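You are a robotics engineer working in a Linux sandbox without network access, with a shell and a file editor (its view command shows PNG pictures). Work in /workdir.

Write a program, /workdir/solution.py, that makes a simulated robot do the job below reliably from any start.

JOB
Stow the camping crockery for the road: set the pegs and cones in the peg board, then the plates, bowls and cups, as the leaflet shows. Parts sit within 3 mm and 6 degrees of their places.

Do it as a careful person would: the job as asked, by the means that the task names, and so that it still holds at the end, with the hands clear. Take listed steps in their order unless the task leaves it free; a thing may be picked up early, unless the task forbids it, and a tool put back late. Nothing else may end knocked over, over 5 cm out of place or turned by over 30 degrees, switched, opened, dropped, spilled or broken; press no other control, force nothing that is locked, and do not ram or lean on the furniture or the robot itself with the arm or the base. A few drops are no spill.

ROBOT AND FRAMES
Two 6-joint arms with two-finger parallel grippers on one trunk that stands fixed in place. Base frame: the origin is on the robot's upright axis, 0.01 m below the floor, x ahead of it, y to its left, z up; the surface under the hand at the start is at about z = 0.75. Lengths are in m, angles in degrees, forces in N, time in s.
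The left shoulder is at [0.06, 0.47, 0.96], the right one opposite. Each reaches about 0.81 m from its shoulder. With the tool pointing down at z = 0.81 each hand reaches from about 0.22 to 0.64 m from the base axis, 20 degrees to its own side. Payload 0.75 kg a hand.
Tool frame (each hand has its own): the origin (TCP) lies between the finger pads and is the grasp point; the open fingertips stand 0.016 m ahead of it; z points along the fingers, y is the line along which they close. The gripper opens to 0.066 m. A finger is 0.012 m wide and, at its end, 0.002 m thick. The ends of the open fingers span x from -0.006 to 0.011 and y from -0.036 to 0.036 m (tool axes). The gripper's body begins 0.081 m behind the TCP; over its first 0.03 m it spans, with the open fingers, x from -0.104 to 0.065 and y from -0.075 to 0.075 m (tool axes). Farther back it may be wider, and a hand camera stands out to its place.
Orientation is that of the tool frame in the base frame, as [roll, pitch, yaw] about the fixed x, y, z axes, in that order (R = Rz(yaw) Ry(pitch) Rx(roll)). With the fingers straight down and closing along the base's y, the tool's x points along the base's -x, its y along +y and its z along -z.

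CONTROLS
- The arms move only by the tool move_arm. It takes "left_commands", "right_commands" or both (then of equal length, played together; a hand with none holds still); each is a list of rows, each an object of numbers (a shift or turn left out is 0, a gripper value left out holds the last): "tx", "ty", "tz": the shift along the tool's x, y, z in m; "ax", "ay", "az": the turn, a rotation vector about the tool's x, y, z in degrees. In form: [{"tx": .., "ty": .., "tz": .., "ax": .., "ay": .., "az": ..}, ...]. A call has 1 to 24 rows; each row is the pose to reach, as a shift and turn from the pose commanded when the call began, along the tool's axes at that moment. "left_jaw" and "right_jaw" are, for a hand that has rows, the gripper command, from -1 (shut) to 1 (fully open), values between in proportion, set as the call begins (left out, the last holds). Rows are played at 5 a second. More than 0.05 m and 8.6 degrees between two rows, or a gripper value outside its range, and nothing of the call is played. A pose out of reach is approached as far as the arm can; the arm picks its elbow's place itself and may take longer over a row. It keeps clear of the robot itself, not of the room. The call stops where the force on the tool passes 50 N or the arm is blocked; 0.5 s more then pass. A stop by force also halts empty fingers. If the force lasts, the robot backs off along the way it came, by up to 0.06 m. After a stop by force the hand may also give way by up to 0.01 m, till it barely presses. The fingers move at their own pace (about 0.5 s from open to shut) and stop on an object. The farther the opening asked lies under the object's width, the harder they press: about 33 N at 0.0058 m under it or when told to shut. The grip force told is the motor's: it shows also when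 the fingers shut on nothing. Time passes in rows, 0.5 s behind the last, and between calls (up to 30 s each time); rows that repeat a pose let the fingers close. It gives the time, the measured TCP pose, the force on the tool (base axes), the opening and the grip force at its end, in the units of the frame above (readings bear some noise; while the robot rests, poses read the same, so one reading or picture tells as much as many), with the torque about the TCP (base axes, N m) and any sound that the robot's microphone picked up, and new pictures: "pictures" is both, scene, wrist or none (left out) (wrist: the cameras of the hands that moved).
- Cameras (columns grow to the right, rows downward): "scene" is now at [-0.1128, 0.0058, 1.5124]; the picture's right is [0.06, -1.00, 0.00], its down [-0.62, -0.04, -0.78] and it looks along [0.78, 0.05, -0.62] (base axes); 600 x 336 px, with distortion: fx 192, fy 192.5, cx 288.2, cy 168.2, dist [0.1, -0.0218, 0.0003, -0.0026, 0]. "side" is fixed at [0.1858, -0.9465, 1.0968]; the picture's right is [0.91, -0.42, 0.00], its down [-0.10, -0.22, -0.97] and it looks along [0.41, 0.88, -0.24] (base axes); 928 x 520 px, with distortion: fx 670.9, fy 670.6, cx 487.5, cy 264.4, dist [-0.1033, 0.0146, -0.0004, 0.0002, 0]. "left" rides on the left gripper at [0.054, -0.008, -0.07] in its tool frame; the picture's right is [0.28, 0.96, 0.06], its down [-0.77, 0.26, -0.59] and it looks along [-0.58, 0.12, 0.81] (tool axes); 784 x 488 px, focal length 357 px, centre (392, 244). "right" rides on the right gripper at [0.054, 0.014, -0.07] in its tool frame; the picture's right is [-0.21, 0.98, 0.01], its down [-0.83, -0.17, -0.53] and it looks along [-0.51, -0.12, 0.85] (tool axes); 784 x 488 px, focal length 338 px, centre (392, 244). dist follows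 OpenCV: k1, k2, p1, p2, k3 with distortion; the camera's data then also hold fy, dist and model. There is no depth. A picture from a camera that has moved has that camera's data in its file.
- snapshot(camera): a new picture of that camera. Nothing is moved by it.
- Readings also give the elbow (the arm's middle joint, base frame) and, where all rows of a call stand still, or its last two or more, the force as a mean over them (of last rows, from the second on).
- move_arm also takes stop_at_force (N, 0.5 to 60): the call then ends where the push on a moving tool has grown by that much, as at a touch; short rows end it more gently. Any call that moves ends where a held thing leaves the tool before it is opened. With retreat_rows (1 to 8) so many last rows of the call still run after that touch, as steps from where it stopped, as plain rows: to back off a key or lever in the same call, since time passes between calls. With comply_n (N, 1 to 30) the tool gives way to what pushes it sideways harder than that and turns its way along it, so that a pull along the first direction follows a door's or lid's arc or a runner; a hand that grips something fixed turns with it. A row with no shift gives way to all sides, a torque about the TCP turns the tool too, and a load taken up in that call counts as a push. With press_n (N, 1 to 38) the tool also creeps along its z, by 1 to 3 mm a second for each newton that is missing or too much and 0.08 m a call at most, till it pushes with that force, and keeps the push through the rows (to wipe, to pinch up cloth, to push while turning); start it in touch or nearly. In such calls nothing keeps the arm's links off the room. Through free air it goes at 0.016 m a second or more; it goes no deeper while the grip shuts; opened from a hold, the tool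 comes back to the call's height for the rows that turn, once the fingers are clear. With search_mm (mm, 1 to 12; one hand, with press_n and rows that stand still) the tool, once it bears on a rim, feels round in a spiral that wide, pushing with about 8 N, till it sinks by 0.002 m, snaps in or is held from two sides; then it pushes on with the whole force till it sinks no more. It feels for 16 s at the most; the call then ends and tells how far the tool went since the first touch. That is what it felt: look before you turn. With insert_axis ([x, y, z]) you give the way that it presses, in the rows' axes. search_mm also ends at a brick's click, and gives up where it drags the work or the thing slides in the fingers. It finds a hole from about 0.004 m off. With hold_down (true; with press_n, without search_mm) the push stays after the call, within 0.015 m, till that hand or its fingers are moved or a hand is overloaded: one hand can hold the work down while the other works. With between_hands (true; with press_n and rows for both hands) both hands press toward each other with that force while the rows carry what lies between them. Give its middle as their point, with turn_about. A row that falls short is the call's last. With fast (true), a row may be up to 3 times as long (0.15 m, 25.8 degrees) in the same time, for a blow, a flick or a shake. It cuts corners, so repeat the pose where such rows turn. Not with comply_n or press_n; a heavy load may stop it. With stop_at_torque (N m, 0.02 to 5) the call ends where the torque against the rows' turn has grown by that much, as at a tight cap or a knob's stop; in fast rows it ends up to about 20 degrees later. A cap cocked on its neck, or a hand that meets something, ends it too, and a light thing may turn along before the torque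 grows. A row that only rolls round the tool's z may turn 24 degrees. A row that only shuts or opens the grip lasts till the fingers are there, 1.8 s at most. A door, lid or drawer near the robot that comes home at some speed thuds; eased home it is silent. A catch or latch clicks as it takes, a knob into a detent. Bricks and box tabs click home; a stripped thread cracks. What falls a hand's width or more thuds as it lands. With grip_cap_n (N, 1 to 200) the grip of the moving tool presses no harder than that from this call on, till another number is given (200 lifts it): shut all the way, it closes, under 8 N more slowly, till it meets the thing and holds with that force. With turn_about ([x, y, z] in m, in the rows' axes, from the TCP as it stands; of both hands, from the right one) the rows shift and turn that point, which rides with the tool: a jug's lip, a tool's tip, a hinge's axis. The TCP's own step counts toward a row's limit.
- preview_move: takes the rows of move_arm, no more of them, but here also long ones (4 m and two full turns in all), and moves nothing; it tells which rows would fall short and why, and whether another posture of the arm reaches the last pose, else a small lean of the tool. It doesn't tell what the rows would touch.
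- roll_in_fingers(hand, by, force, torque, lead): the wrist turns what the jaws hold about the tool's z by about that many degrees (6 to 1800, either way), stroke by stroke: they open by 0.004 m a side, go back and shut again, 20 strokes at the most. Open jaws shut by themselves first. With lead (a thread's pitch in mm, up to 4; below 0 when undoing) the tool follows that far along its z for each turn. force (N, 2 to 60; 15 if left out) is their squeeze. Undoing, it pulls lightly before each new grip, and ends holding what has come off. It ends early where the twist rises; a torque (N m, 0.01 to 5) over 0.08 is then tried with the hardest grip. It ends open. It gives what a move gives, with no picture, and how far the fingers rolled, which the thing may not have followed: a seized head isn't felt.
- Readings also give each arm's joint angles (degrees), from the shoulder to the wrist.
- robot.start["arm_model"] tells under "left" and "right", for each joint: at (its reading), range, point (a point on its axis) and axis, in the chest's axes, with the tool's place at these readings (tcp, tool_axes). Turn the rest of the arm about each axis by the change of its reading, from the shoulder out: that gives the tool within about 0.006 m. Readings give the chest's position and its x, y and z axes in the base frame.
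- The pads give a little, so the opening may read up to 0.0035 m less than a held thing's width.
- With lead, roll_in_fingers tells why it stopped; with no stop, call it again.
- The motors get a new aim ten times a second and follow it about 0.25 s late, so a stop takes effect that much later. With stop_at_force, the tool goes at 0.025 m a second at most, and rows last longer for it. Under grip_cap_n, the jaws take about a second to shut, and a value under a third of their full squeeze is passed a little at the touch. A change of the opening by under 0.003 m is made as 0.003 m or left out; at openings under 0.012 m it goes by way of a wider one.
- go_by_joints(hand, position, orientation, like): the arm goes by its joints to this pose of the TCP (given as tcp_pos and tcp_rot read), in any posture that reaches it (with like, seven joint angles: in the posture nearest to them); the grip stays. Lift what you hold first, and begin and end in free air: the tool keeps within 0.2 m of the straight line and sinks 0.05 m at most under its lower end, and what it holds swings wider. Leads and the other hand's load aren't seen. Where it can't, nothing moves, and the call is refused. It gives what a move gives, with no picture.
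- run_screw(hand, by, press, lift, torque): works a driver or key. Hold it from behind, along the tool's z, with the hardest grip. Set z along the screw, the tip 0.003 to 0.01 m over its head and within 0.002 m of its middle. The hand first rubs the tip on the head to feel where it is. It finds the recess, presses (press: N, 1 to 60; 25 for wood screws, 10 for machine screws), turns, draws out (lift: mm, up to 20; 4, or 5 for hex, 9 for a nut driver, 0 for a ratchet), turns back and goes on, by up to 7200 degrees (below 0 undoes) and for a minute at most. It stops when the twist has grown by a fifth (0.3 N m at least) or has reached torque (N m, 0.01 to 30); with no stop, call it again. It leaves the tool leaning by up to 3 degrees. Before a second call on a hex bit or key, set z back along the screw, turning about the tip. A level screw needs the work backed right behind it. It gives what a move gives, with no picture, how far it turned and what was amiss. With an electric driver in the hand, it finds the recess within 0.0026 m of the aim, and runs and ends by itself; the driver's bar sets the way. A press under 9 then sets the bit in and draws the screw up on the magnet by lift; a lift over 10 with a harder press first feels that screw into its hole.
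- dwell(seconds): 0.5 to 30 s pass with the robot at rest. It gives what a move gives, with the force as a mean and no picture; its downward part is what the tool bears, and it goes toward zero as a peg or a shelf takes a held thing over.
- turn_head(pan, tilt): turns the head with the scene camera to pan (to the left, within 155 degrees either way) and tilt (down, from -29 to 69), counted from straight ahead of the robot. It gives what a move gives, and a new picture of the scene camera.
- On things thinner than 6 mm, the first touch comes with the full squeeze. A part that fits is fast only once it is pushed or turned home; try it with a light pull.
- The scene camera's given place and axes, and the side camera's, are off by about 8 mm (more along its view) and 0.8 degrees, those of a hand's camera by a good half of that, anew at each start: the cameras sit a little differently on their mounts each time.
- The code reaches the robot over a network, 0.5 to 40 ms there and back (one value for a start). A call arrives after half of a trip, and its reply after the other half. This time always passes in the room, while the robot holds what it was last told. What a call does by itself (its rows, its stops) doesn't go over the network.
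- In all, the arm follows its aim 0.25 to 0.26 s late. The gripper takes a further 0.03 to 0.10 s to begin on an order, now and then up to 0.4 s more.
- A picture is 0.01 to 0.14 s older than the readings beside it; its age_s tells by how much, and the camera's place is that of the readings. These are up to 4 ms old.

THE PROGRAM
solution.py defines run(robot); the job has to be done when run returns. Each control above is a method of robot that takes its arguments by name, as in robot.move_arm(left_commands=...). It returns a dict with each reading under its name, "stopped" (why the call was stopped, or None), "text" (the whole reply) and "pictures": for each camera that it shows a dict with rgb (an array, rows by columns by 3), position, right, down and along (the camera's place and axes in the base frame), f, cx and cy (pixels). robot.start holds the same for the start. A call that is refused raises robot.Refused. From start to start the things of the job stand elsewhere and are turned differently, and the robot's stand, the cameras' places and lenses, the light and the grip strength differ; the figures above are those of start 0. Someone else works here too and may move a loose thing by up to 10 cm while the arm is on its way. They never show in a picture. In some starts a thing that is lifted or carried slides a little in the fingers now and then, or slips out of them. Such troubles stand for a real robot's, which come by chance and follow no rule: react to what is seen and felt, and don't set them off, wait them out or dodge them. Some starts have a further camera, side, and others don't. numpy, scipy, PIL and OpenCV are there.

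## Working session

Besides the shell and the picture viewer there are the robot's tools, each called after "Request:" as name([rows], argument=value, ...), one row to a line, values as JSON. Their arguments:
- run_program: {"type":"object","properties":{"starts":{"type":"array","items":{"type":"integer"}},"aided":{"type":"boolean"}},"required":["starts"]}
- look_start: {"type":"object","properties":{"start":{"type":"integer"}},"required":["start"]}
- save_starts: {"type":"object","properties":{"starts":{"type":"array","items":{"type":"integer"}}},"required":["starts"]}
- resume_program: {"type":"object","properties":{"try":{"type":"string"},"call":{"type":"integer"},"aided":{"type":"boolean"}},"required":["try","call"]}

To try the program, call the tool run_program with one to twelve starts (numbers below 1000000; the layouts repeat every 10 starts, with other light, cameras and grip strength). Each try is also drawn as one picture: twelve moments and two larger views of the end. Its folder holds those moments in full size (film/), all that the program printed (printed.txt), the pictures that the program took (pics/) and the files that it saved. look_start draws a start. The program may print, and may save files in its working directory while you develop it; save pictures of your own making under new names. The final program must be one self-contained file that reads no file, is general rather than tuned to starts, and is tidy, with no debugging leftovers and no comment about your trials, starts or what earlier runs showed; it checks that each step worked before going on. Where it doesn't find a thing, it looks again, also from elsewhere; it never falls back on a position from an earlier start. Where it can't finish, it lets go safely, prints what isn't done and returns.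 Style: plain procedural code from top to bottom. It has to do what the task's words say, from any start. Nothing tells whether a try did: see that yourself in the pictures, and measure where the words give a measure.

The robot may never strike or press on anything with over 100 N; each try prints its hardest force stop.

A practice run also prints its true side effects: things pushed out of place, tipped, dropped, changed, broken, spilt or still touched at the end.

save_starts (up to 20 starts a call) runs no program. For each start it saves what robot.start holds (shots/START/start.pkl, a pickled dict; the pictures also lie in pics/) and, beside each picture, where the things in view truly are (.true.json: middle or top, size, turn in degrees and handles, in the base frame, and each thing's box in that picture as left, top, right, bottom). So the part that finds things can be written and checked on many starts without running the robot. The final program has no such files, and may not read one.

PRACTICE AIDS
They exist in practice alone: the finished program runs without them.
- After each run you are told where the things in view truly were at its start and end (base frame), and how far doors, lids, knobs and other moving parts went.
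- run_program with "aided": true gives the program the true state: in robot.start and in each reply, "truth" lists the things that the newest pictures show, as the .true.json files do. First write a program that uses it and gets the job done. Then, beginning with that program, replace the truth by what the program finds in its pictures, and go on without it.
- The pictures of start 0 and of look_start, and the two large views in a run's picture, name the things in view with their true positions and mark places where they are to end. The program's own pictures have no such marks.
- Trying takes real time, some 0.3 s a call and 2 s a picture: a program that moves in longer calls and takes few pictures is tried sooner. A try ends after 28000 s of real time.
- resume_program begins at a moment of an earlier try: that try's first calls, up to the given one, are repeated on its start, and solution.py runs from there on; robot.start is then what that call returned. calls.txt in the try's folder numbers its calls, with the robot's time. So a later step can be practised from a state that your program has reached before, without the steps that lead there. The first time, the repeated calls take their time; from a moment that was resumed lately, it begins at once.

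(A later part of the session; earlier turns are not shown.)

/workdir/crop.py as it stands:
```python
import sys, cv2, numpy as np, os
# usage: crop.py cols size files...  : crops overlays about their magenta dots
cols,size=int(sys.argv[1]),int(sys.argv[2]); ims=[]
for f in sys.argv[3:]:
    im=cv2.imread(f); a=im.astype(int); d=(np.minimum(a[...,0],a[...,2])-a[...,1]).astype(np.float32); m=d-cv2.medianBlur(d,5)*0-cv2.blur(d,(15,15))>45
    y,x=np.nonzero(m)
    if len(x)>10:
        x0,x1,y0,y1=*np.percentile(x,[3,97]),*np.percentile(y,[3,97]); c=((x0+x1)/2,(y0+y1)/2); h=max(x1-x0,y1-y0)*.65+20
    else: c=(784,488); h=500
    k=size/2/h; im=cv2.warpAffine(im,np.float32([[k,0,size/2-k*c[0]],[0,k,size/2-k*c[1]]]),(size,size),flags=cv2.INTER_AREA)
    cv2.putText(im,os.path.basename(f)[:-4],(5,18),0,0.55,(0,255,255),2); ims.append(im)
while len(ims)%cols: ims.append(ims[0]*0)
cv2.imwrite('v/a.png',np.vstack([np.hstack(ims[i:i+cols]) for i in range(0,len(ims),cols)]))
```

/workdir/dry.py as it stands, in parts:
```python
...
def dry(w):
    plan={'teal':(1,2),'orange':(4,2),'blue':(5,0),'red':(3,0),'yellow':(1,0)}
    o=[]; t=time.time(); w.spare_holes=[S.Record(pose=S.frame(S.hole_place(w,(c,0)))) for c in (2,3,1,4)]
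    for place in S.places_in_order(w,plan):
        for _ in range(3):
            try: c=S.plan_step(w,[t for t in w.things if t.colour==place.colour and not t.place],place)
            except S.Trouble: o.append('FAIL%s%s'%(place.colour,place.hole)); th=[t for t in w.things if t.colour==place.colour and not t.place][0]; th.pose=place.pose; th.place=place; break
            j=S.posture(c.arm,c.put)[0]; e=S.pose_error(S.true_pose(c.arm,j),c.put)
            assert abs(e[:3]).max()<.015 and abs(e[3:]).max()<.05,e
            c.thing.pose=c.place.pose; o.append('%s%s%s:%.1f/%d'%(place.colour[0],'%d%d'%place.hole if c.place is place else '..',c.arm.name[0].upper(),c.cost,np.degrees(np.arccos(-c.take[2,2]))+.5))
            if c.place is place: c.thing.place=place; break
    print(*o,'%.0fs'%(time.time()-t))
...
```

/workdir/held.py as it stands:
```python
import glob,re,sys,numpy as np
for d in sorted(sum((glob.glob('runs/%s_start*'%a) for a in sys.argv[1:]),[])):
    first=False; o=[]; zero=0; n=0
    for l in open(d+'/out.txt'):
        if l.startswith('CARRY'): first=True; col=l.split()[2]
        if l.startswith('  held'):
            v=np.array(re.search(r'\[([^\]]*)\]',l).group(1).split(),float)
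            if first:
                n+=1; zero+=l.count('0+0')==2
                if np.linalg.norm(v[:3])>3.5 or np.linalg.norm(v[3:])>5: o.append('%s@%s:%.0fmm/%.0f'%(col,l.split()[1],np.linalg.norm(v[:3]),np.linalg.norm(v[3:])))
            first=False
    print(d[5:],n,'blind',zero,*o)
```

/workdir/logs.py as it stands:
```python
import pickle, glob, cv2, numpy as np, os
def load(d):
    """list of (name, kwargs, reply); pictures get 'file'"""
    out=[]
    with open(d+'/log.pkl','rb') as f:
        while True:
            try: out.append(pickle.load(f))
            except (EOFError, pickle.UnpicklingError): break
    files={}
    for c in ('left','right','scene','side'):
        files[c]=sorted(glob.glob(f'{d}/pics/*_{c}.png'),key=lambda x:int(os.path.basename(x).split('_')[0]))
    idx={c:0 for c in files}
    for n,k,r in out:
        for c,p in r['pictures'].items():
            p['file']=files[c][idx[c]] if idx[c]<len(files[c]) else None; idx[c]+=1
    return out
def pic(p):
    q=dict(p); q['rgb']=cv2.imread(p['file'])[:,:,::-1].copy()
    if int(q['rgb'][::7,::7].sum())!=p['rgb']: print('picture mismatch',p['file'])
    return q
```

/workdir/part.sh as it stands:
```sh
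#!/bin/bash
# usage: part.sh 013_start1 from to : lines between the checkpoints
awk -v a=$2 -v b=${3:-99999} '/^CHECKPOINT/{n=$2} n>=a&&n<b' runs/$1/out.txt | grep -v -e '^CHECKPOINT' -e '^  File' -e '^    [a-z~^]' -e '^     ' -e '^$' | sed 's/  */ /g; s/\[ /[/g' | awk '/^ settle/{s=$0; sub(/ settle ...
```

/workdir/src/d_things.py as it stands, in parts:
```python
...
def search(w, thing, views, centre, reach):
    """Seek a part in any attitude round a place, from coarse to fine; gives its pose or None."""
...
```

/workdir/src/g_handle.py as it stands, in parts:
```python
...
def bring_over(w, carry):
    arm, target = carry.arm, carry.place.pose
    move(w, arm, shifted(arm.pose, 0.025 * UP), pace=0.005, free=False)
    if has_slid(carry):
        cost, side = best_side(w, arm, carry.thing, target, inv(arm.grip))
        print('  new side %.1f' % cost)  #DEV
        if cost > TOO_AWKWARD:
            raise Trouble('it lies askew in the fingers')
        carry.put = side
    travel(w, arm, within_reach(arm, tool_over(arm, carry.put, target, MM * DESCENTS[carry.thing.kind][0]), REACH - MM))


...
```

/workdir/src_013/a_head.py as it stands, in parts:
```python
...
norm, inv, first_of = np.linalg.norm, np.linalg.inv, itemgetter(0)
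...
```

Request:
run_program(starts=[20,21,22,23,24,25,26,27,28,29])

```text
start 20: the program ran to its end; ended at 996 s after 671 calls; force stops 0; side effects: none; picture: runs/014_start20/film.png
truly, at the start (base frame, m): peg board middle [0.483, -0.034, 0.761], turned -90.0 degrees; crockery peg middle [0.4, 0.235, 0.798], turned -90.0 degrees; crockery peg middle [0.4, 0.189, 0.798], turned -90.0 degrees; crockery peg middle [0.446, 0.235, 0.798], turned -90.0 degrees; crockery peg middle [0.445, 0.189, 0.798], turned -90.0 degrees; crockery peg middle [0.492, 0.235, 0.798], turned -90.0 degrees; crockery peg middle [0.491, 0.189, 0.798], turned -90.0 degrees; crockery peg middle [0.537, 0.234, 0.798], turned -90.0 degrees; crockery peg middle [0.537, 0.189, 0.798], turned -90.0 degrees; cup cone middle [0.381, -0.266, 0.782], turned -94.0 degrees; camping cup middle [0.61, -0.37, 0.787], turned -87.0 degrees; cup cone middle [0.458, -0.271, 0.782], turned -94.0 degrees; camping cup middle [0.512, -0.363, 0.787], turned -95.0 degrees; cup cone middle [0.534, -0.277, 0.782], turned -94.0 degrees; camping cup middle [0.415, -0.4, 0.787], turned -59.0 degrees; camping plate middle [0.502, 0.372, 0.764], turned -92.0 degrees
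truly, at the end (base frame, m): peg board middle [0.487, -0.033, 0.761], turned -90.0 degrees; crockery peg middle [0.574, -0.006, 0.798], turned -100.0 degrees; crockery peg middle [0.575, 0.107, 0.798], turned -80.0 degrees; crockery peg middle [0.462, -0.005, 0.798], turned -109.0 degrees; crockery peg middle [0.517, -0.061, 0.798], turned -90.0 degrees; crockery peg middle [0.463, 0.108, 0.798], turned -103.0 degrees; crockery peg middle [0.573, -0.118, 0.798], turned -131.0 degrees; crockery peg middle [0.517, -0.173, 0.798], turned -138.0 degrees; crockery peg middle [0.461, -0.117, 0.798], turned -115.0 degrees; cup cone middle [0.406, -0.06, 0.782], turned -77.0 degrees; camping cup middle [0.407, 0.052, 0.806], turned -41.0 degrees; cup cone middle [0.406, 0.052, 0.782], turned -65.0 degrees; camping cup middle [0.406, -0.059, 0.806], turned -58.0 degrees; cup cone middle [0.405, -0.172, 0.782], turned -96.0 degrees; camping cup middle [0.405, -0.172, 0.806], turned -29.0 degrees; camping plate middle [0.52, 0.051, 0.789], turned 178.0 degrees
DONE ['white']
real time 1049 cpu 72

start 21: the program ran to its end; ended at 838 s after 588 calls; force stops 0; side effects: none; picture: runs/014_start21/film.png
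truly, at the start (base frame, m): 
truly, at the end (base frame, m): peg board middle [0.504, -0.056, 0.757], turned -97.0 degrees; crockery peg middle [0.597, -0.038, 0.794], turned -104.0 degrees; crockery peg middle [0.584, -0.153, 0.794], turned -127.0 degrees; crockery peg middle [0.61, 0.077, 0.794], turned -102.0 degrees; crockery peg middle [0.52, -0.204, 0.794], turned -135.0 degrees; crockery peg middle [0.482, -0.025, 0.794], turned -118.0 degrees; crockery peg middle [0.496, 0.09, 0.794], turned -104.0 degrees; crockery peg middle [0.533, -0.089, 0.794], turned -114.0 degrees; crockery peg middle [0.468, -0.14, 0.794], turned -112.0 degrees; cup cone middle [0.405, -0.19, 0.778], turned -87.0 degrees; camping cup middle [0.432, 0.039, 0.803], turned -43.0 degrees; cup cone middle [0.418, -0.075, 0.778], turned -73.0 degrees; camping cup middle [0.419, -0.075, 0.803], turned -43.0 degrees; cup cone middle [0.432, 0.04, 0.778], turned -61.0 degrees; camping cup middle [0.406, -0.19, 0.803], turned -59.0 degrees; camping plate middle [0.547, 0.026, 0.785], turned -112.0 degrees
DONE []
real time 831 cpu 62

start 22: the program ran to its end; ended at 937 s after 655 calls; force stops 0; side effects: none; picture: runs/014_start22/film.png
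truly, at the start (base frame, m): 
truly, at the end (base frame, m): peg board middle [0.514, -0.045, 0.75], turned -94.0 degrees; crockery peg middle [0.613, 0.09, 0.786], turned -94.0 degrees; crockery peg middle [0.604, -0.024, 0.786], turned -129.0 degrees; crockery peg middle [0.49, -0.014, 0.786], turned -112.0 degrees; crockery peg middle [0.595, -0.137, 0.786], turned -127.0 degrees; crockery peg middle [0.499, 0.099, 0.786], turned -106.0 degrees; crockery peg middle [0.543, -0.075, 0.786], turned -110.0 degrees; crockery peg middle [0.534, -0.189, 0.786], turned -139.0 degrees; crockery peg middle [0.481, -0.128, 0.786], turned -108.0 degrees; cup cone middle [0.439, 0.047, 0.771], turned -75.0 degrees; camping cup middle [0.439, 0.047, 0.795], turned -53.0 degrees; cup cone middle [0.43, -0.067, 0.771], turned -76.0 degrees; camping cup middle [0.43, -0.066, 0.795], turned -38.0 degrees; cup cone middle [0.421, -0.18, 0.771], turned -86.0 degrees; camping cup middle [0.421, -0.179, 0.795], turned -75.0 degrees; camping plate middle [0.552, 0.038, 0.778], turned -172.0 degrees
DONE ['teal']
real time 1011 cpu 70

start 23: the program ran to its end; ended at 389 s after 232 calls; force stops 0; side effects: none; picture: runs/014_start23/film.png
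truly, at the start (base frame, m): peg board middle [0.551, 0.032, 0.759], turned -89.0 degrees; crockery peg middle [0.384, 0.283, 0.792], turned -84.0 degrees; crockery peg middle [0.388, 0.241, 0.792], turned -84.0 degrees; crockery peg middle [0.425, 0.287, 0.792], turned -84.0 degrees; crockery peg middle [0.43, 0.246, 0.792], turned -84.0 degrees; crockery peg middle [0.467, 0.292, 0.792], turned -84.0 degrees; crockery peg middle [0.471, 0.25, 0.792], turned -84.0 degrees; crockery peg middle [0.508, 0.296, 0.792], turned -84.0 degrees; crockery peg middle [0.513, 0.255, 0.792], turned -84.0 degrees; cup cone middle [0.461, -0.215, 0.778], turned -84.0 degrees; camping cup middle [0.636, -0.331, 0.782], turned -85.0 degrees; cup cone middle [0.53, -0.207, 0.778], turned -84.0 degrees; camping cup middle [0.333, -0.197, 0.782], turned -113.0 degrees; cup cone middle [0.6, -0.2, 0.778], turned -84.0 degrees; camping cup middle [0.545, -0.318, 0.782], turned -99.0 degrees; camping plate middle [0.397, 0.41, 0.761], turned -102.0 degrees
truly, at the end (base frame, m): peg board middle [0.553, 0.031, 0.759], turned -90.0 degrees; crockery peg middle [0.632, 0.057, 0.792], turned -89.0 degrees; crockery peg middle [0.389, 0.24, 0.792], turned -84.0 degrees; crockery peg middle [0.632, 0.159, 0.792], turned -85.0 degrees; crockery peg middle [0.529, 0.159, 0.792], turned -86.0 degrees; crockery peg middle [0.53, 0.056, 0.792], turned -101.0 degrees; crockery peg middle [0.472, 0.25, 0.792], turned -83.0 degrees; crockery peg middle [0.582, 0.005, 0.792], turned -102.0 degrees; crockery peg middle [0.633, -0.045, 0.792], turned -97.0 degrees; cup cone middle [0.461, -0.215, 0.778], turned -84.0 degrees; camping cup middle [0.636, -0.331, 0.782], turned -85.0 degrees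; cup cone middle [0.53, -0.207, 0.778], turned -84.0 degrees; camping cup middle [0.333, -0.197, 0.782], turned -113.0 degrees; cup cone middle [0.6, -0.2, 0.778], turned -84.0 degrees; camping cup middle [0.545, -0.318, 0.782], turned -99.0 degrees; camping plate middle [0.397, 0.41, 0.761], turned -102.0 degrees

real time 385 cpu 64

start 24: the program ran to its end; ended at 978 s after 706 calls; force stops 0; side effects: none; picture: runs/014_start24/film.png
truly, at the start (base frame, m): peg board middle [0.534, -0.023, 0.76], turned -100.0 degrees; crockery peg middle [0.364, 0.248, 0.793], turned -89.0 degrees; crockery peg middle [0.365, 0.206, 0.793], turned -89.0 degrees; crockery peg middle [0.406, 0.249, 0.793], turned -89.0 degrees; crockery peg middle [0.407, 0.207, 0.793], turned -89.0 degrees; crockery peg middle [0.449, 0.25, 0.793], turned -89.0 degrees; crockery peg middle [0.45, 0.207, 0.793], turned -89.0 degrees; crockery peg middle [0.491, 0.25, 0.793], turned -89.0 degrees; crockery peg middle [0.492, 0.208, 0.793], turned -89.0 degrees; cup cone middle [0.433, -0.253, 0.779], turned -89.0 degrees; camping cup middle [0.507, -0.361, 0.783], turned -99.0 degrees; cup cone middle [0.504, -0.252, 0.779], turned -89.0 degrees; camping cup middle [0.35, -0.289, 0.783], turned -124.0 degrees; cup cone middle [0.575, -0.251, 0.779], turned -89.0 degrees; camping cup middle [0.602, -0.342, 0.783], turned -94.0 degrees; camping plate middle [0.376, 0.357, 0.762], turned -98.0 degrees
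truly, at the end (base frame, m): peg board middle [0.535, -0.022, 0.76], turned -100.0 degrees; crockery peg middle [0.637, 0.092, 0.793], turned -88.0 degrees; crockery peg middle [0.618, -0.01, 0.793], turned -111.0 degrees; crockery peg middle [0.517, 0.008, 0.793], turned -102.0 degrees; crockery peg middle [0.559, -0.052, 0.793], turned -111.0 degrees; crockery peg middle [0.534, 0.111, 0.793], turned -85.0 degrees; crockery peg middle [0.601, -0.112, 0.793], turned -118.0 degrees; crockery peg middle [0.499, -0.095, 0.793], turned -112.0 degrees; crockery peg middle [0.54, -0.155, 0.793], turned -121.0 degrees; cup cone middle [0.438, -0.136, 0.779], turned -77.0 degrees; camping cup middle [0.476, 0.068, 0.801], turned -59.0 degrees; cup cone middle [0.475, 0.068, 0.779], turned -70.0 degrees; camping cup middle [0.456, -0.034, 0.801], turned -108.0 degrees; cup cone middle [0.456, -0.034, 0.779], turned -71.0 degrees; camping cup middle [0.44, -0.135, 0.801], turned -65.0 degrees; camping plate middle [0.577, 0.05, 0.78], turned 34.0 degrees
DONE []
real time 1038 cpu 72

start 25: the program ran to its end; ended at 880 s after 635 calls; force stops 0; side effects: none; picture: runs/014_start25/film.png
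truly, at the start (base frame, m): peg board middle [0.516, 0.015, 0.759], turned -87.0 degrees; crockery peg middle [0.394, 0.275, 0.797], turned -87.0 degrees; crockery peg middle [0.396, 0.228, 0.797], turned -87.0 degrees; crockery peg middle [0.441, 0.277, 0.797], turned -87.0 degrees; crockery peg middle [0.444, 0.23, 0.797], turned -87.0 degrees; crockery peg middle [0.488, 0.28, 0.797], turned -87.0 degrees; crockery peg middle [0.491, 0.233, 0.797], turned -87.0 degrees; crockery peg middle [0.535, 0.283, 0.797], turned -87.0 degrees; crockery peg middle [0.538, 0.235, 0.797], turned -87.0 degrees; cup cone middle [0.388, -0.228, 0.781], turned -86.0 degrees; camping cup middle [0.627, -0.277, 0.785], turned -87.0 degrees; cup cone middle [0.466, -0.223, 0.781], turned -86.0 degrees; camping cup middle [0.532, -0.333, 0.785], turned -79.0 degrees; cup cone middle [0.545, -0.217, 0.781], turned -86.0 degrees; camping cup middle [0.42, -0.356, 0.785], turned -62.0 degrees; camping plate middle [0.401, 0.397, 0.762], turned -91.0 degrees
truly, at the end (base frame, m): peg board middle [0.518, 0.014, 0.759], turned -87.0 degrees; crockery peg middle [0.606, 0.048, 0.797], turned -95.0 degrees; crockery peg middle [0.558, -0.128, 0.797], turned -119.0 degrees; crockery peg middle [0.599, 0.163, 0.797], turned -88.0 degrees; crockery peg middle [0.497, -0.074, 0.797], turned -106.0 degrees; crockery peg middle [0.491, 0.041, 0.797], turned -104.0 degrees; crockery peg middle [0.484, 0.156, 0.797], turned -93.0 degrees; crockery peg middle [0.551, -0.013, 0.797], turned -90.0 degrees; crockery peg middle [0.613, -0.067, 0.797], turned -105.0 degrees; cup cone middle [0.43, 0.096, 0.781], turned -66.0 degrees; camping cup middle [0.431, 0.097, 0.805], turned -49.0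 degrees; cup cone middle [0.443, -0.135, 0.781], turned -76.0 degrees; camping cup middle [0.437, -0.02, 0.805], turned -45.0 degrees; cup cone middle [0.436, -0.02, 0.781], turned -63.0 degrees; camping cup middle [0.444, -0.134, 0.805], turned -38.0 degrees; camping plate middle [0.544, 0.102, 0.782], turned -2.0 degrees
DONE []
real time 904 cpu 66

start 26: the program ran to its end; ended at 981 s after 686 calls; force stops 0; side effects: none; picture: runs/014_start26/film.png
truly, at the start (base frame, m): peg board middle [0.553, -0.026, 0.751], turned -88.0 degrees; crockery peg middle [0.389, 0.254, 0.785], turned -102.0 degrees; crockery peg middle [0.38, 0.212, 0.785], turned -102.0 degrees; crockery peg middle [0.431, 0.245, 0.785], turned -102.0 degrees; crockery peg middle [0.422, 0.203, 0.785], turned -102.0 degrees; crockery peg middle [0.472, 0.235, 0.785], turned -102.0 degrees; crockery peg middle [0.463, 0.194, 0.785], turned -102.0 degrees; crockery peg middle [0.514, 0.226, 0.785], turned -102.0 degrees; crockery peg middle [0.505, 0.184, 0.785], turned -102.0 degrees; cup cone middle [0.402, -0.271, 0.77], turned -81.0 degrees; camping cup middle [0.61, -0.409, 0.774], turned -123.0 degrees; cup cone middle [0.472, -0.261, 0.77], turned -81.0 degrees; camping cup middle [0.35, -0.355, 0.774], turned -86.0 degrees; cup cone middle [0.542, -0.25, 0.77], turned -81.0 degrees; camping cup middle [0.505, -0.377, 0.774], turned -101.0 degrees; camping plate middle [0.542, 0.368, 0.753], turned -102.0 degrees
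truly, at the end (base frame, m): peg board middle [0.553, -0.026, 0.751], turned -88.0 degrees; crockery peg middle [0.633, 0.002, 0.785], turned -109.0 degrees; crockery peg middle [0.63, 0.106, 0.785], turned -94.0 degrees; crockery peg middle [0.529, -0.001, 0.785], turned -119.0 degrees; crockery peg middle [0.526, 0.103, 0.785], turned -104.0 degrees; crockery peg middle [0.636, -0.102, 0.785], turned -131.0 degrees; crockery peg middle [0.469, 0.19, 0.785], turned -112.0 degrees; crockery peg middle [0.52, 0.223, 0.785], turned -107.0 degrees; crockery peg middle [0.511, 0.182, 0.785], turned -102.0 degrees; cup cone middle [0.402, -0.271, 0.77], turned -81.0 degrees; camping cup middle [0.61, -0.409, 0.774], turned -123.0 degrees; cup cone middle [0.472, -0.261, 0.77], turned -81.0 degrees; camping cup middle [0.35, -0.355, 0.774], turned -86.0 degrees; cup cone middle [0.542, -0.25, 0.77], turned -81.0 degrees; camping cup middle [0.505, -0.377, 0.774], turned -101.0 degrees; camping plate middle [0.542, 0.368, 0.753], turned -102.0 degrees

real time 1029 cpu 80

start 27: the program ran to its end; ended at 623 s after 403 calls; force stops 0; side effects: none; picture: runs/014_start27/film.png
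truly, at the start (base frame, m): 
truly, at the end (base frame, m): 

real time 656 cpu 72

start 28: the program did not end by itself; ended at 73 s after 35 calls; force stops 0; side effects: none; picture: runs/014_start28/film.png
truly, at the start (base frame, m): peg board middle [0.468, -0.038, 0.757], turned -91.0 degrees; crockery peg middle [0.388, 0.231, 0.791], turned -97.0 degrees; crockery peg middle [0.382, 0.187, 0.791], turned -97.0 degrees; crockery peg middle [0.431, 0.225, 0.791], turned -97.0 degrees; crockery peg middle [0.426, 0.182, 0.791], turned -97.0 degrees; crockery peg middle [0.474, 0.219, 0.791], turned -97.0 degrees; crockery peg middle [0.469, 0.176, 0.791], turned -97.0 degrees; crockery peg middle [0.518, 0.214, 0.791], turned -97.0 degrees; crockery peg middle [0.512, 0.171, 0.791], turned -97.0 degrees; cup cone middle [0.403, -0.268, 0.776], turned -99.0 degrees; camping cup middle [0.472, -0.393, 0.78], turned -75.0 degrees; cup cone middle [0.475, -0.279, 0.776], turned -99.0 degrees; camping cup middle [0.574, -0.405, 0.78], turned -108.0 degrees; cup cone middle [0.547, -0.29, 0.776], turned -99.0 degrees; camping cup middle [0.31, -0.305, 0.78], turned -103.0 degrees; camping plate middle [0.453, 0.351, 0.759], turned -110.0 degrees
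truly, at the end (base frame, m): peg board middle [0.468, -0.038, 0.757], turned -91.0 degrees; crockery peg middle [0.388, 0.231, 0.791], turned -97.0 degrees; crockery peg middle [0.382, 0.187, 0.791], turned -97.0 degrees; crockery peg middle [0.431, 0.225, 0.791], turned -97.0 degrees; crockery peg middle [0.426, 0.182, 0.791], turned -97.0 degrees; crockery peg middle [0.474, 0.219, 0.791], turned -97.0 degrees; crockery peg middle [0.469, 0.176, 0.791], turned -97.0 degrees; crockery peg middle [0.518, 0.214, 0.791], turned -97.0 degrees; crockery peg middle [0.512, 0.171, 0.791], turned -97.0 degrees; cup cone middle [0.403, -0.268, 0.776], turned -99.0 degrees; camping cup middle [0.472, -0.393, 0.78], turned -75.0 degrees; cup cone middle [0.475, -0.279, 0.776], turned -99.0 degrees; camping cup middle [0.574, -0.405, 0.78], turned -108.0 degrees; cup cone middle [0.547, -0.29, 0.776], turned -99.0 degrees; camping cup middle [0.31, -0.305, 0.78], turned -103.0 degrees; camping plate middle [0.453, 0.351, 0.759], turned -110.0 degrees

start 29: the program did not end by itself; ended at 86 s after 36 calls; force stops 0; side effects: none; picture: runs/014_start29/film.png
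truly, at the start (base frame, m): 
truly, at the end (base frame, m):
```

```bash
cd /workdir && cat > summ.sh <<'E'
#!/bin/bash
# usage: summ.sh 013 : troubles and rests of dishes
for d in runs/$1_start*; do echo; echo -n "=== ${d#runs/} "; grep -e TROUBLE -e STOP -e SOUND -e 'Error' -e 'Trouble:' -e '  again' -e cannot -e 'REST [to]' -e REFUSED -e '  board' -e 'new side' -e 'NOT' $d/out.txt | grep -v raise | sed 's/  */ /g; s/\[ /[/; s/ board \[.*//' | awk -v n=${2:-150} '/REST/{sub(/ REST /,""); sub(/eal |range /,""); sub(/ lean /,""); printf "%s ", $0; next} {printf "\n%s ", substr($0,1,n)}'; done; echo
E
./summ.sh 014; tail -n 3 runs/014_start2[89]/out.txt runs/014_start2[89]/printed.txt | cut -c1-200
```

```text
=== 014_start20 t[0.3 1.2 0.5]0.2 t[0.5 4.7 1.1]3.1 
 new side 0.2 
TROUBLE held 432 it cannot be made out in the fingers 
 board 439 52 25.98816472638201 [0.2 0.3 0. 0. 0. 0. ] 
TROUBLE held 450 it cannot be made out in the fingers 
 board 457 49 25.994498604072657 [0.1 0.1 0. 0. 0. 0. ] 
TROUBLE held 468 it cannot be made out in the fingers 
 board 475 51 25.996516215189068 [-0. 0.1 0. 0. 0. 0. ] t[1.7 -4.4 -1.2]3.0 t[1.6 0.3 -0.4]0.4 o[0.5 0.4 0.7]0.1 o[0.3 -0.3 -0.1]0.2 
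=== 014_start21 t[0.7 -0.4 0.7]0.2 t[0.5 -0.5 -0.7]0.2 o[0.6 1.3 0.9]0.1 o[-1.9 -0.8 0.3]0.2 o[-0.1 0.6 -0. ]0.2 
TROUBLE 521 it is not where it was 
 again 528 red [-23.6 -51.2 -0.3] [0.01 0.01 1. ] 
=== 014_start22 t[0.2 0.1 0.8]0.2 t[0.8 3.6 1.4]2.2 t[2. -2.4 0.1]0.4 t[0.6 0. 0.2]0.4 o[-0.1 0.5 0.8]0.1 o[-5.1 5.6 -0. ]0.1 o[-0.9 0.3 -0.1]0.0 
=== 014_start23 
 again 54 white [238.5 -23.3 -5.2] [0.34 -0.91 -0.24] 
 again 74 white [236.7 -45.2 -1. ] [0.35 -0.89 -0.28] 
TROUBLE 231 no grip takes it to its place 
TROUBLE 232 no grip takes it to its place 
TROUBLE 232 no grip takes it to its place 
TROUBLE 232 no grip takes it to its place 
TROUBLE 232 no grip takes it to its place 
TROUBLE 232 no grip takes it to its place 
SystemError: not filled 
=== 014_start24 t[1.6 -0. 0.8]1.1 t[0.9 0.4 0.6]0.2 t[-2.7 2.5 0.2]1.1 t[0.7 0.4 -0.2]0.3 o[-0. -0.1 0.5]0.1 o[0.5 -1.2 -0.4]0.2 
=== 014_start25 t[-0.4 -0.3 0.6]0.2 
TROUBLE 379 it is not where it was 
 again 388 teal [82.8 55. -0.2] [-0.01 -0. 1. ] t[-0.1 -0.5 -0.3]1.0 o[0.3 -0.5 0.9]0.2 o[-0.6 0.1 -1. ]0.0 
=== 014_start26 
TROUBLE held 203 it cannot be made out in the fingers 
 board 211 58 47.99624316559907 [-0.1 0.1 0. 0. 0. 0. ] 
TROUBLE held 231 it cannot be made out in the fingers 
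 board 239 57 47.97910351604515 [0.4 -0.3 0. 0. 0. 0. ] 
 new side 0.0 
TROUBLE held 283 it cannot be made out in the fingers 
 board 291 58 47.999014954718724 [0. -0. 0. 0. 0. 0.] 
TROUBLE held 311 it cannot be made out in the fingers 
 board 319 57 47.997792410001935 [0.1 -0. 0. 0. 0. 0. ] 
 new side 0.0 
TROUBLE held 365 it cannot be made out in the fingers 
 board 373 56 46.97915327676506 [0.4 -0.3 0. 0. 0. 0. ] 
TROUBLE held 393 it cannot be made out in the fingers 
 board 401 55 47.99450074535341 [-0.1 -0.1 0. 0. 0. 0. ] 
 new side 0.0 
TROUBLE held 460 it cannot be made out in the fingers 
 board 468 53 47.99700436666217 [0.1 0. 0. 0. 0. 0. ] 
TROUBLE held 488 it cannot be made out in the fingers 
 board 496 58 47.99373892816484 [0. -0.2 0. 0. 0. 0. ] 
 new side 0.0 
TROUBLE held 542 it cannot be made out in the fingers 
 board 550 58 47.99382764673424 [0.1 0.1 0. 0. 0. 0. ] 
TROUBLE held 570 it cannot be made out in the fingers 
 board 578 56 47.99472084396633 [0.1 -0.1 0. 0. 0. 0. ] 
 new side 0.0 
TROUBLE held 631 it cannot be made out in the fingers 
 board 639 57 47.9977338763381 [0. 0.1 0. 0. 0. 0. ] 
TROUBLE held 659 it cannot be made out in the fingers 
 board 667 58 47.99746419581971 [0. 0. 0. 0. 0. 0.] 
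 new side 0.0 
SystemError: not filled 
=== 014_start27 
TROUBLE held 274 it cannot be made out in the fingers 
 board 282 48 34.99233883334599 [-0.1 -0.2 0. 0. 0. 0. ] 
TROUBLE held 295 it cannot be made out in the fingers 
 board 303 50 34.9969055321244 [-0.1 -0. 0. 0. 0. 0. ] 
 new side 0.2 
TROUBLE held 314 it cannot be made out in the fingers 
 board 322 51 34.97881008115108 [0.5 0.1 0. 0. 0. 0. ] 
TROUBLE 328 it did not stay where it was put 
 again 349 grey [320.9 64.5 -14.9] [-0.73 -0.13 0.67] 
TROUBLE 402 no grip takes it to its place 
TROUBLE 403 no grip takes it to its place 
TROUBLE 403 no grip takes it to its place 
TROUBLE 403 no grip takes it to its place 
TROUBLE 403 no grip takes it to its place 
TROUBLE 403 no grip takes it to its place 
SystemError: not filled 
=== 014_start28 
=== 014_start29 
==> runs/014_start28/out.txt <==
  cand white [418.  186.6 763.6] 0.46 0.98
  cand white [379.7 235.2 763.7] 0.42 0.95
  cand white [374.5 191.8 763.7] 0.42 0.97

==> runs/014_start29/out.txt <==
board [530.09 -78.09 759.95  -7.99  95.69] cost 120.13314794519118 194
CHECKPOINT 35 white
CARRY 35 white (2, 3) right direct cost 0.6 from [432.9 137.  760. ] tilt 48 cpu 1.2

==> runs/014_start28/printed.txt <==

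==> runs/014_start29/printed.txt <==
```

```bash
cd /workdir && dmesg 2>/dev/null | grep -i 'killed process' | tail -3 | cut -c1-200; grep -e 'cand white' -e '^{' runs/014_start23/out.txt; ./part.sh 014_start26 180 260 | cut -c1-200 | head -12; python3 crop.py 6 260 $(ls runs/014_start26/m0*.jpg | awk -F/ '$3>"m0190"' | head -6)
```

```text
  cand white [424.6 290.  766.4] 0.42 0.96
  cand white [382.8 285.  766.6] 0.36 0.87
  cand white [466.2 294.7 766.4] 0.34 0.93
  cand white [507.7 299.4 766.4] 0.33 0.92
  cand white [429.4 248.4 766.5] 0.33 0.91
  cand white [512.7 258.  766.5] 0.30 0.91
  cand white [431.6 367.  766.3] 0.26 0.50
  cand white [378.4 504.2 766.3] 0.26 0.38
  cand white [406.1 539.  766.3] 0.22 0.41
  cand white [ 526.9 -338.   766.3] 0.24 0.19
  cand white [ 568.3 -292.6  766.3] 0.24 0.30
  cand white [ 615.8 -349.5  766.3] 0.21 0.36
{'teal': (1, 2), 'orange': (4, 2), 'blue': (3, 0), 'red': (5, 0), 'yellow': (1, 0)} ['white', 'white']

CARRY 258 white (3, 2) left direct cost 3.4 from [514. 225.5 758.7] tilt 60 cpu 1.0
 before grip 261 [-0.3 1.2 -1.2 0.1 -0. -0. ] 0.96 0.52s[-0.2 -0.4 0.4]
 shut 263 [10.5] 22.0 [-0.1 -0.5 0.1 -0.2 0.1 -0. ]
 held 270 [-1.1 -0. 0.9 0.2 0.1 -0.4] 0.63 0.28 0+1[0. -0.1 0.2] 12+0[-0.1 0.1 0.3] [10.5]
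 at [-0.1 -0.5 27.6] lean 0.3 [-inf]s[-0.2 -0.5 11.5]s[-0.8 1.2 -1.9]s[0.2 0.6 -1.2] d[10.4] [-0.7 0.3] [9.5] d[4.7] [-0.7 0.1] [3.9] d[-1.9] [-0.1 -0.4] [0.]
 held 277 [-0.1 -0.6 -0.6 -0.3 -0.4 0.8] 0.46 0.11 3+1[0.1 -0.2 -0.1] 11+0[-0.1 0.2 0.3] [10.5]
 held 280 [0.1 -0.1 -0.2 -0.3 -0.3 0.7] 0.41 0.08 3+1[0.1 -0.1 -0.1] 10+0[-0.4 0.1 -0. ] [10.5]
 held 283 [-0.2 0.1 -0.2 0. -0.1 -0. ] 0.35 0.06 3+1[0.1 -0.2 -0. ] 8+0[-0.3 0.6 -0.1] [10.5]
TROUBLE held 283 it cannot be made out in the fingers
 board 291 58 47.999014954718724 [0. -0. 0. 0. 0. 0.]
 held 296 [-0.1 0.2 -0. 0.1 -0. -0.3] 0.67 0.28 0+1[0.1 -0. 0.3] 12+0[-0.2 0.1 0.2] [10.5]
```

View /workdir/v/a.png

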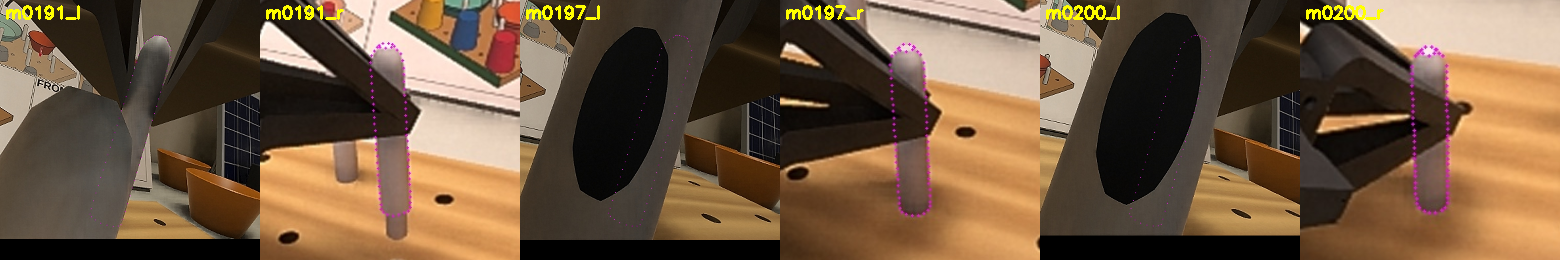

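```bash
cd /workdir && grep -e 'held 2[67]' -e 'CARRY 2[56]' runs/014_start27/out.txt | cut -c1-150;  grep -A12 'CARRY 4[01]' runs/014_start20/out.txt | grep -v -e settle -e down | cut -c1-150; grep  'held 4[23]' runs/014_start20/out.txt | cut -c1-150; python3 crop.py 4 390 $(ls runs/014_start27/m0*.jpg | awk -F/ '$3>"m0262"' | head -4) $(ls runs/014_start20/m0*.jpg | awk -F/ '$3<"m0430"' | tail -4)
```

```text
CARRY 253 grey (1, 0) right direct cost 0.4 from [ 452.  -247.   756.5] tilt 30 cpu 1.8
  held 268 [-1.2 -0.1  0.3 -0.7 16.2  0.6] 0.40 0.03 6+3[ 0.2  0.5 -0. ] 3+2[ 0.   0.  -0.2] [36.2]
  held 271 [ 5.   0.  12.2  0.3 20.9 -0.4] 0.43 0.17 6+6[0.4 0.  0. ] 3+2[ 0.   0.  -0.2] [36.2]
  held 274 [ 3.8 -0.9  5.   1.9 35.8 -1.7] 0.44 0.08 5+2[ 0.   0.4 -0. ] 3+2[ 0.1 -0.  -0.2] [36.2]
TROUBLE held 274 it cannot be made out in the fingers
CARRY 415 teal (1, 2) left direct cost 1.2 from [521.9  50.8 777.9] tilt 20 cpu 0.4
  before grip 418 [-0.3  0.2  1.4 -0.1 -0.1 -0. ] 0.98 0.27
  shut 420 [6.8] 33.0 [ 1.5 -1.6  1.4 -0.4  0.1  0.4]
  held 422 [ 1.   2.   1.9 10.9  0.2 -0.1] 0.88 0.54 0+0 0+7[ 0.2  0.2 -0.4] [6.8]
  at [1.3 2.5 4.3] lean 1.0 [-inf]
  new side 0.2
  held 426 [ 0.8  2.1  2.4 -2.3 -1.5  0.6] 0.53 0.28 0+0 3+6[ 0.1  0.1 -0.2] [6.]
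  held 429 [ 3.5 -1.2 -5.7 -1.6  8.3  2.4] 0.45 0.20 0+0 7+8[ 0.3 -0.1 -0.3] [6.]
  held 432 [ 0.6  0.9  1.3 -7.9 -1.1 -0.2] 0.48 0.52 0+1[ 0.1  0.1 -0. ] 2+5[-0.1 -0.1 -0. ] [6.]
TROUBLE held 432 it cannot be made out in the fingers
  board 439 52 25.98816472638201 [0.2 0.3 0.  0.  0.  0. ]
  held 444 [ 2.4 -1.7 -0.  -1.5  0.1  1. ] 0.49 0.27 0+0 3+6[ 0.1  0.  -0.1] [6.]
  held 422 [ 1.   2.   1.9 10.9  0.2 -0.1] 0.88 0.54 0+0 0+7[ 0.2  0.2 -0.4] [6.8]
  held 426 [ 0.8  2.1  2.4 -2.3 -1.5  0.6] 0.53 0.28 0+0 3+6[ 0.1  0.1 -0.2] [6.]
  held 429 [ 3.5 -1.2 -5.7 -1.6  8.3  2.4] 0.45 0.20 0+0 7+8[ 0.3 -0.1 -0.3] [6.]
  held 432 [ 0.6  0.9  1.3 -7.9 -1.1 -0.2] 0.48 0.52 0+1[ 0.1  0.1 -0. ] 2+5[-0.1 -0.1 -0. ] [6.]
TROUBLE held 432 it cannot be made out in the fingers
```

View /workdir/v/a.png

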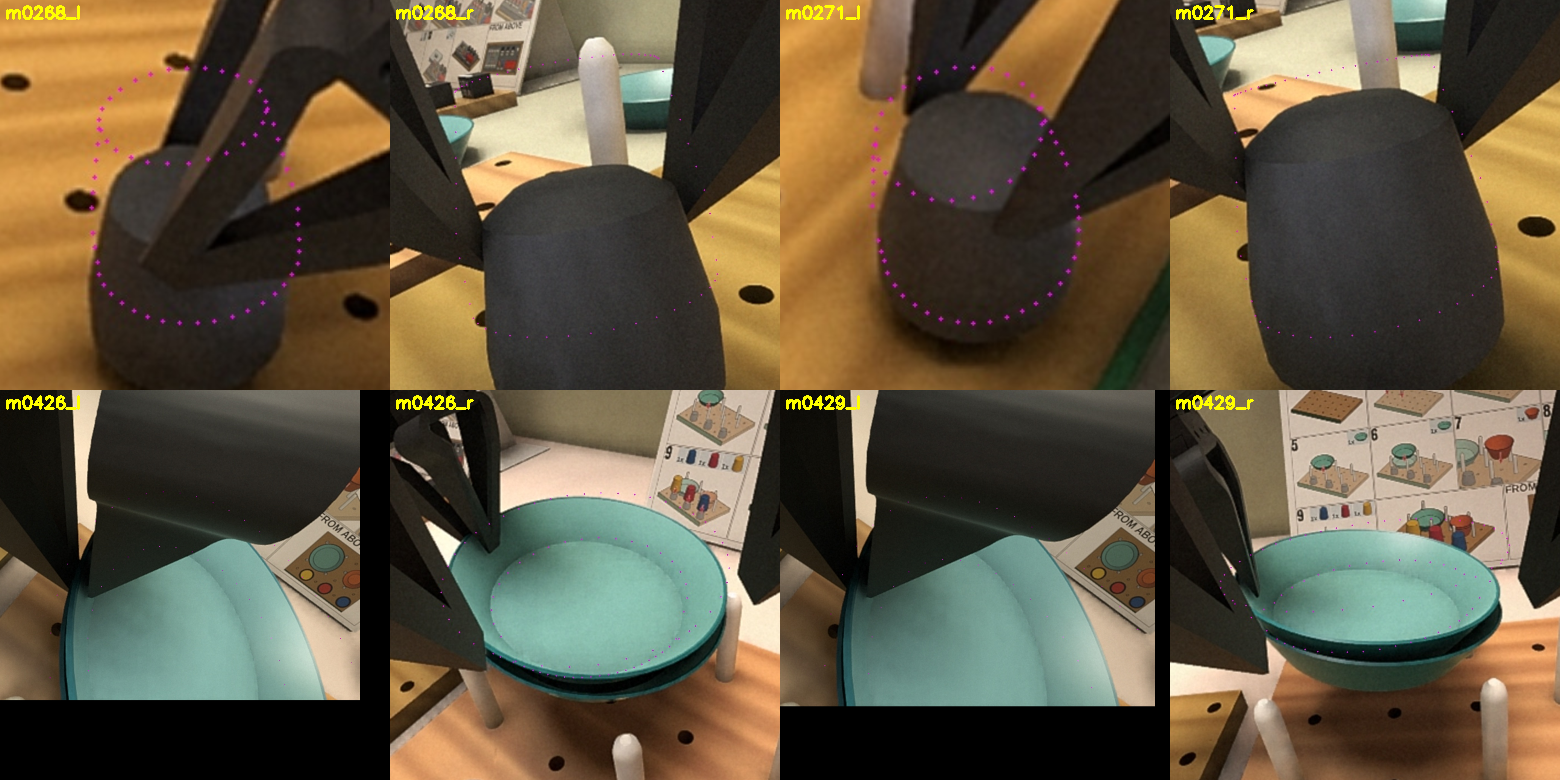

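```bash
cd /workdir && grep -A5 'CARRY 253' runs/014_start27/out.txt | cut -c1-140; cat > gaps.py <<'E'
import logs,glob,sys,numpy as np
# gap changes while holding
for d in sorted(sum((glob.glob('runs/%s*'%a) for a in sys.argv[1:]),[])):
    L=logs.load(d); hold={}; o=[]
    for i,(n,k,r) in enumerate(L):
        for h in ('left','right'):
            if h+'_jaw' in k:
                if h in hold:
                    g=np.array([x[1] for x in hold[h]]); 
                    if np.ptp(g)>0.9: o.append('%d:'%hold[h][0][0]+'>'.join('%.1f'%x+('@%d'%hold[h][j][0] if j else '') for j,x in enumerate(g) if j==0 or abs(x-g[j-1])>.35))
                    del hold[h]
                if k[h+'_jaw']<-.99: hold[h]=[]
            if h in hold and h+'_finger_gap' in r: hold[h].append((i,r[h+'_finger_gap']*1000))
    print(d[5:],*[x[:70] for x in o[:9]],sep='  ')
E
python3 gaps.py 014
```

```text
CARRY 253 grey (1, 0) right direct cost 0.4 from [ 452.  -247.   756.5] tilt 30 cpu 1.8
  before grip 256 [-0.3  0.3 -0.4  0.  -0.2 -0. ] 0.90 0.67
   settle [ 0.5 -0.8  1.7]
  shut 258 [42.9] 32.5 [ 1.8 -0.2  2.1  0.2 -0.4 -0.2]
  held 268 [-1.2 -0.1  0.3 -0.7 16.2  0.6] 0.40 0.03 6+3[ 0.2  0.5 -0. ] 3+2[ 0.   0.  -0.2] [36.2]
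  held 271 [ 5.   0.  12.2  0.3 20.9 -0.4] 0.43 0.17 6+6[0.4 0.  0. ] 3+2[ 0.   0.  -0.2] [36.2]
014_start20
014_start21
014_start22
014_start23
014_start24
014_start25
014_start26
014_start27  258:42.9>36.2@263>34.0@297
014_start28
014_start29
```

```bash
cd /workdir && python3 held.py 014 | cut -c1-150; python3 - <<'E'
import logs
L=logs.load('runs/014_start27')
for i in list(range(257,268))+list(range(274,330)):
    n,k,r=L[i]
    if 'right_commands' in k: print(i,len(k['right_commands']),r['time_s'],r['right_tcp_pos'],r['right_finger_gap'],r['right_gripper_force'])
E
python3 crop.py 4 330 $(ls runs/014_start27/m0*.jpg | awk -F/ '$3>"m0305"&&$3<"m0330"' | sed -n '1,2p;7,8p')
```

```text
014_start20 22 blind 0 teal@422:3mm/11
014_start21 21 blind 0
014_start22 22 blind 0 teal@463:1mm/8
014_start23 7 blind 0
014_start24 23 blind 0
014_start25 20 blind 0
014_start26 12 blind 0
014_start27 12 blind 1 grey@268:1mm/16
014_start28 0 blind 0
014_start29 0 blind 0
257 6 384.2 [0.4506, -0.2499, 0.7785] 0.0659 0.2
258 5 385.9 [0.4521, -0.2494, 0.7789] 0.0429 32.5
259 7 387.8 [0.4518, -0.249, 0.8041] 0.0429 32.8
263 24 400.5 [0.4423, 0.0616, 0.8468] 0.0362 30.7
264 4 401.8 [0.4437, 0.0639, 0.8138] 0.0362 31.0
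275 10 416.4 [0.4427, 0.0625, 0.8681] 0.0362 31.6
276 16 420.2 [0.4842, -0.2665, 0.9941] 0.0362 31.1
283 6 432.5 [0.4841, -0.2667, 1.017] 0.0362 31.1
286 22 442.1 [0.445, 0.0626, 0.8138] 0.0362 30.8
296 10 455.0 [0.4445, 0.0615, 0.8676] 0.0362 30.9
297 16 458.8 [0.4851, -0.267, 0.9933] 0.034 32.6
304 6 470.2 [0.4846, -0.2677, 1.0157] 0.034 32.8
305 11 473.0 [0.4565, -0.2468, 0.8167] 0.034 33.4
315 10 484.4 [0.4542, -0.248, 0.8717] 0.034 32.7
316 16 488.1 [0.3174, -0.4691, 1.0283] 0.034 32.8
323 17 502.0 [0.4505, -0.2505, 0.817] 0.034 32.6
324 7 503.9 [0.4576, -0.2454, 0.8091] 0.034 33.1
325 3 505.2 [0.4498, -0.2498, 0.7929] 0.0659 0.2
326 8 507.4 [0.4291, -0.2617, 0.8313] 0.0659 0.1
329 9 510.1 [0.4075, -0.273, 0.8738] 0.0659 0.0
```

View /workdir/v/a.png

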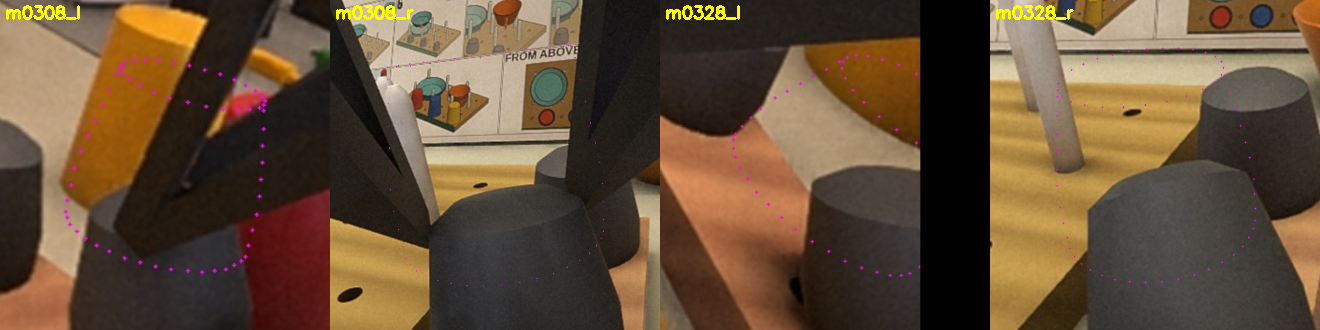

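```bash
cd /workdir && cat > rel.py <<'E'
import glob,re,sys,numpy as np,logs
np.set_printoptions(suppress=True,precision=1)
num=lambda l: np.array(re.search(r'\[([^\]]*)\]',l).group(1).split(),float)
for d in sorted(sum((glob.glob('runs/%s*'%a) for a in sys.argv[1:]),[])):
    L=None
    for l in open(d+'/out.txt'):
        if l.startswith('CARRY'): col=l.split()[2]; arm='left' if ' left ' in l else 'right'; extra=''
        if l.startswith('  held'): n=int(l.split()[1]); gap=float(l.split('[')[-1][:-2])
        if l.startswith('  at'): at=num(l); low=float(l.split('[')[-1][:-2]); lean0=l.split('lean ')[1].split()[0]
        if l.startswith('  opened'): extra=l
        if l.startswith('  REST') and col in('teal','orange'):
            L=L or logs.load(d); r=[x[2] for x in L[:n-int(re.search(r'CHECKPOINT (\d+)',open(d+'/out.txt').read()).group(1))*('sight' not in open(d+'/out.txt').read())] if 'left_tcp_pos' in x[2]][-1]
            from scipy.spatial.transform import Rotation as R
            z=R.from_euler('xyz',r[arm+'_tcp_rot'],degrees=True).as_matrix()[:2,2]; z/=np.linalg.norm(z); M=np.array([[*z,0],[-z[1],z[0],0],[0,0,1]])
            kind='second' if low>-99 else 'stack' if gap>4.2 else 'first'
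            print(col[0],kind,d[-2:],'at',M@at,lean0,*(('open',M@num(extra)) if extra else ()),'rest',M@num(l),l.split('lean ')[1].split()[0])
E
python3 rel.py 014 | sort
```

```text
o first 20 at [0.6 0.1 0.8] 0.2 rest [0.6 0.1 0.7] 0.1
o first 21 at [0.9 0.4 1.3] 0.4 rest [1.1 0.9 0.9] 0.1
o first 22 at [-0.5 -0.1  1.1] 0.3 rest [0.1 0.5 0.8] 0.1
o first 24 at [-0.  -0.4  0.7] 0.2 rest [-0.1 -0.1  0.5] 0.1
o first 25 at [0.  0.  1.8] 0.3 rest [-0.2 -0.5  0.9] 0.2
o second 20 at [ 0.2 -0.6  0.3] 0.2 rest [ 0.1 -0.4 -0.1] 0.2
o second 21 at [-0.2 -0.4  1.7] 0.3 rest [-2.1  0.1  0.3] 0.2
o second 22 at [ 0.3 -0.2  1.9] 0.1 rest [-0.6  7.6  0. ] 0.1
o second 24 at [-0.3 -0.7  2.2] 0.3 rest [-0.5 -1.2 -0.4] 0.2
o second 25 at [ 0.5 -0.5  0.9] 0.2 rest [-0.5  0.4 -1. ] 0.0
o stack 21 at [0.3 0.5 1.2] 0.6 rest [0.2 0.6 0. ] 0.2
o stack 22 at [ 0.1  0.3 -0.2] 0.1 rest [-0.5  0.8 -0.1] 0.0
t first 20 at [-1.  -0.2  1. ] 0.1 rest [-1.2  0.1  0.5] 0.2
t first 21 at [0.8 0.4 2.2] 0.7 rest [0.5 0.6 0.7] 0.2
t first 22 at [ 0.2 -0.1  1.3] 0.5 rest [-0.1  0.2  0.8] 0.2
t first 24 at [ 0.3 -0.2  1.5] 0.4 rest [-0.3  0.9  0.6] 0.2
t first 24 at [0.6 0.3 1.6] 0.8 rest [0.2 1.6 0.8] 1.1
t first 25 at [-0.2 -0.4  0.8] 0.5 rest [ 0.4 -0.3  0.6] 0.2
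t second 20 at [ 0.4 -0.3  3.7] 0.4 rest [-4.7 -0.6  1.1] 3.1
t second 21 at [ 0.4 -0.8  5.1] 0.1 rest [ 0.7 -0.2 -0.7] 0.2
t second 22 at [0.1 0.2 6.1] 0.2 rest [-3.6  0.8  1.4] 2.2
t second 24 at [-0.2 -0.2  5.1] 0.2 rest [-3.6  0.6  0.2] 1.1
t second 25 at [-0.2 -1.1  6.7] 0.2 rest [ 0.5  0.  -0.3] 1.0
t stack 20 at [-2.2  1.8  4.3] 1.0 rest [ 4.7  0.8 -1.2] 3.0
t stack 20 at [0.5 0.8 1.7] 0.4 rest [-0.   1.6 -0.4] 0.4
t stack 22 at [0.3 0.1 1. ] 0.6 rest [0.2 0.6 0.2] 0.4
t stack 22 at [1.2 0.4 3.8] 0.0 rest [2.8 1.4 0.1] 0.4
t stack 24 at [-0.4 -0.   1.1] 0.7 rest [ 0.4  0.7 -0.2] 0.3
```

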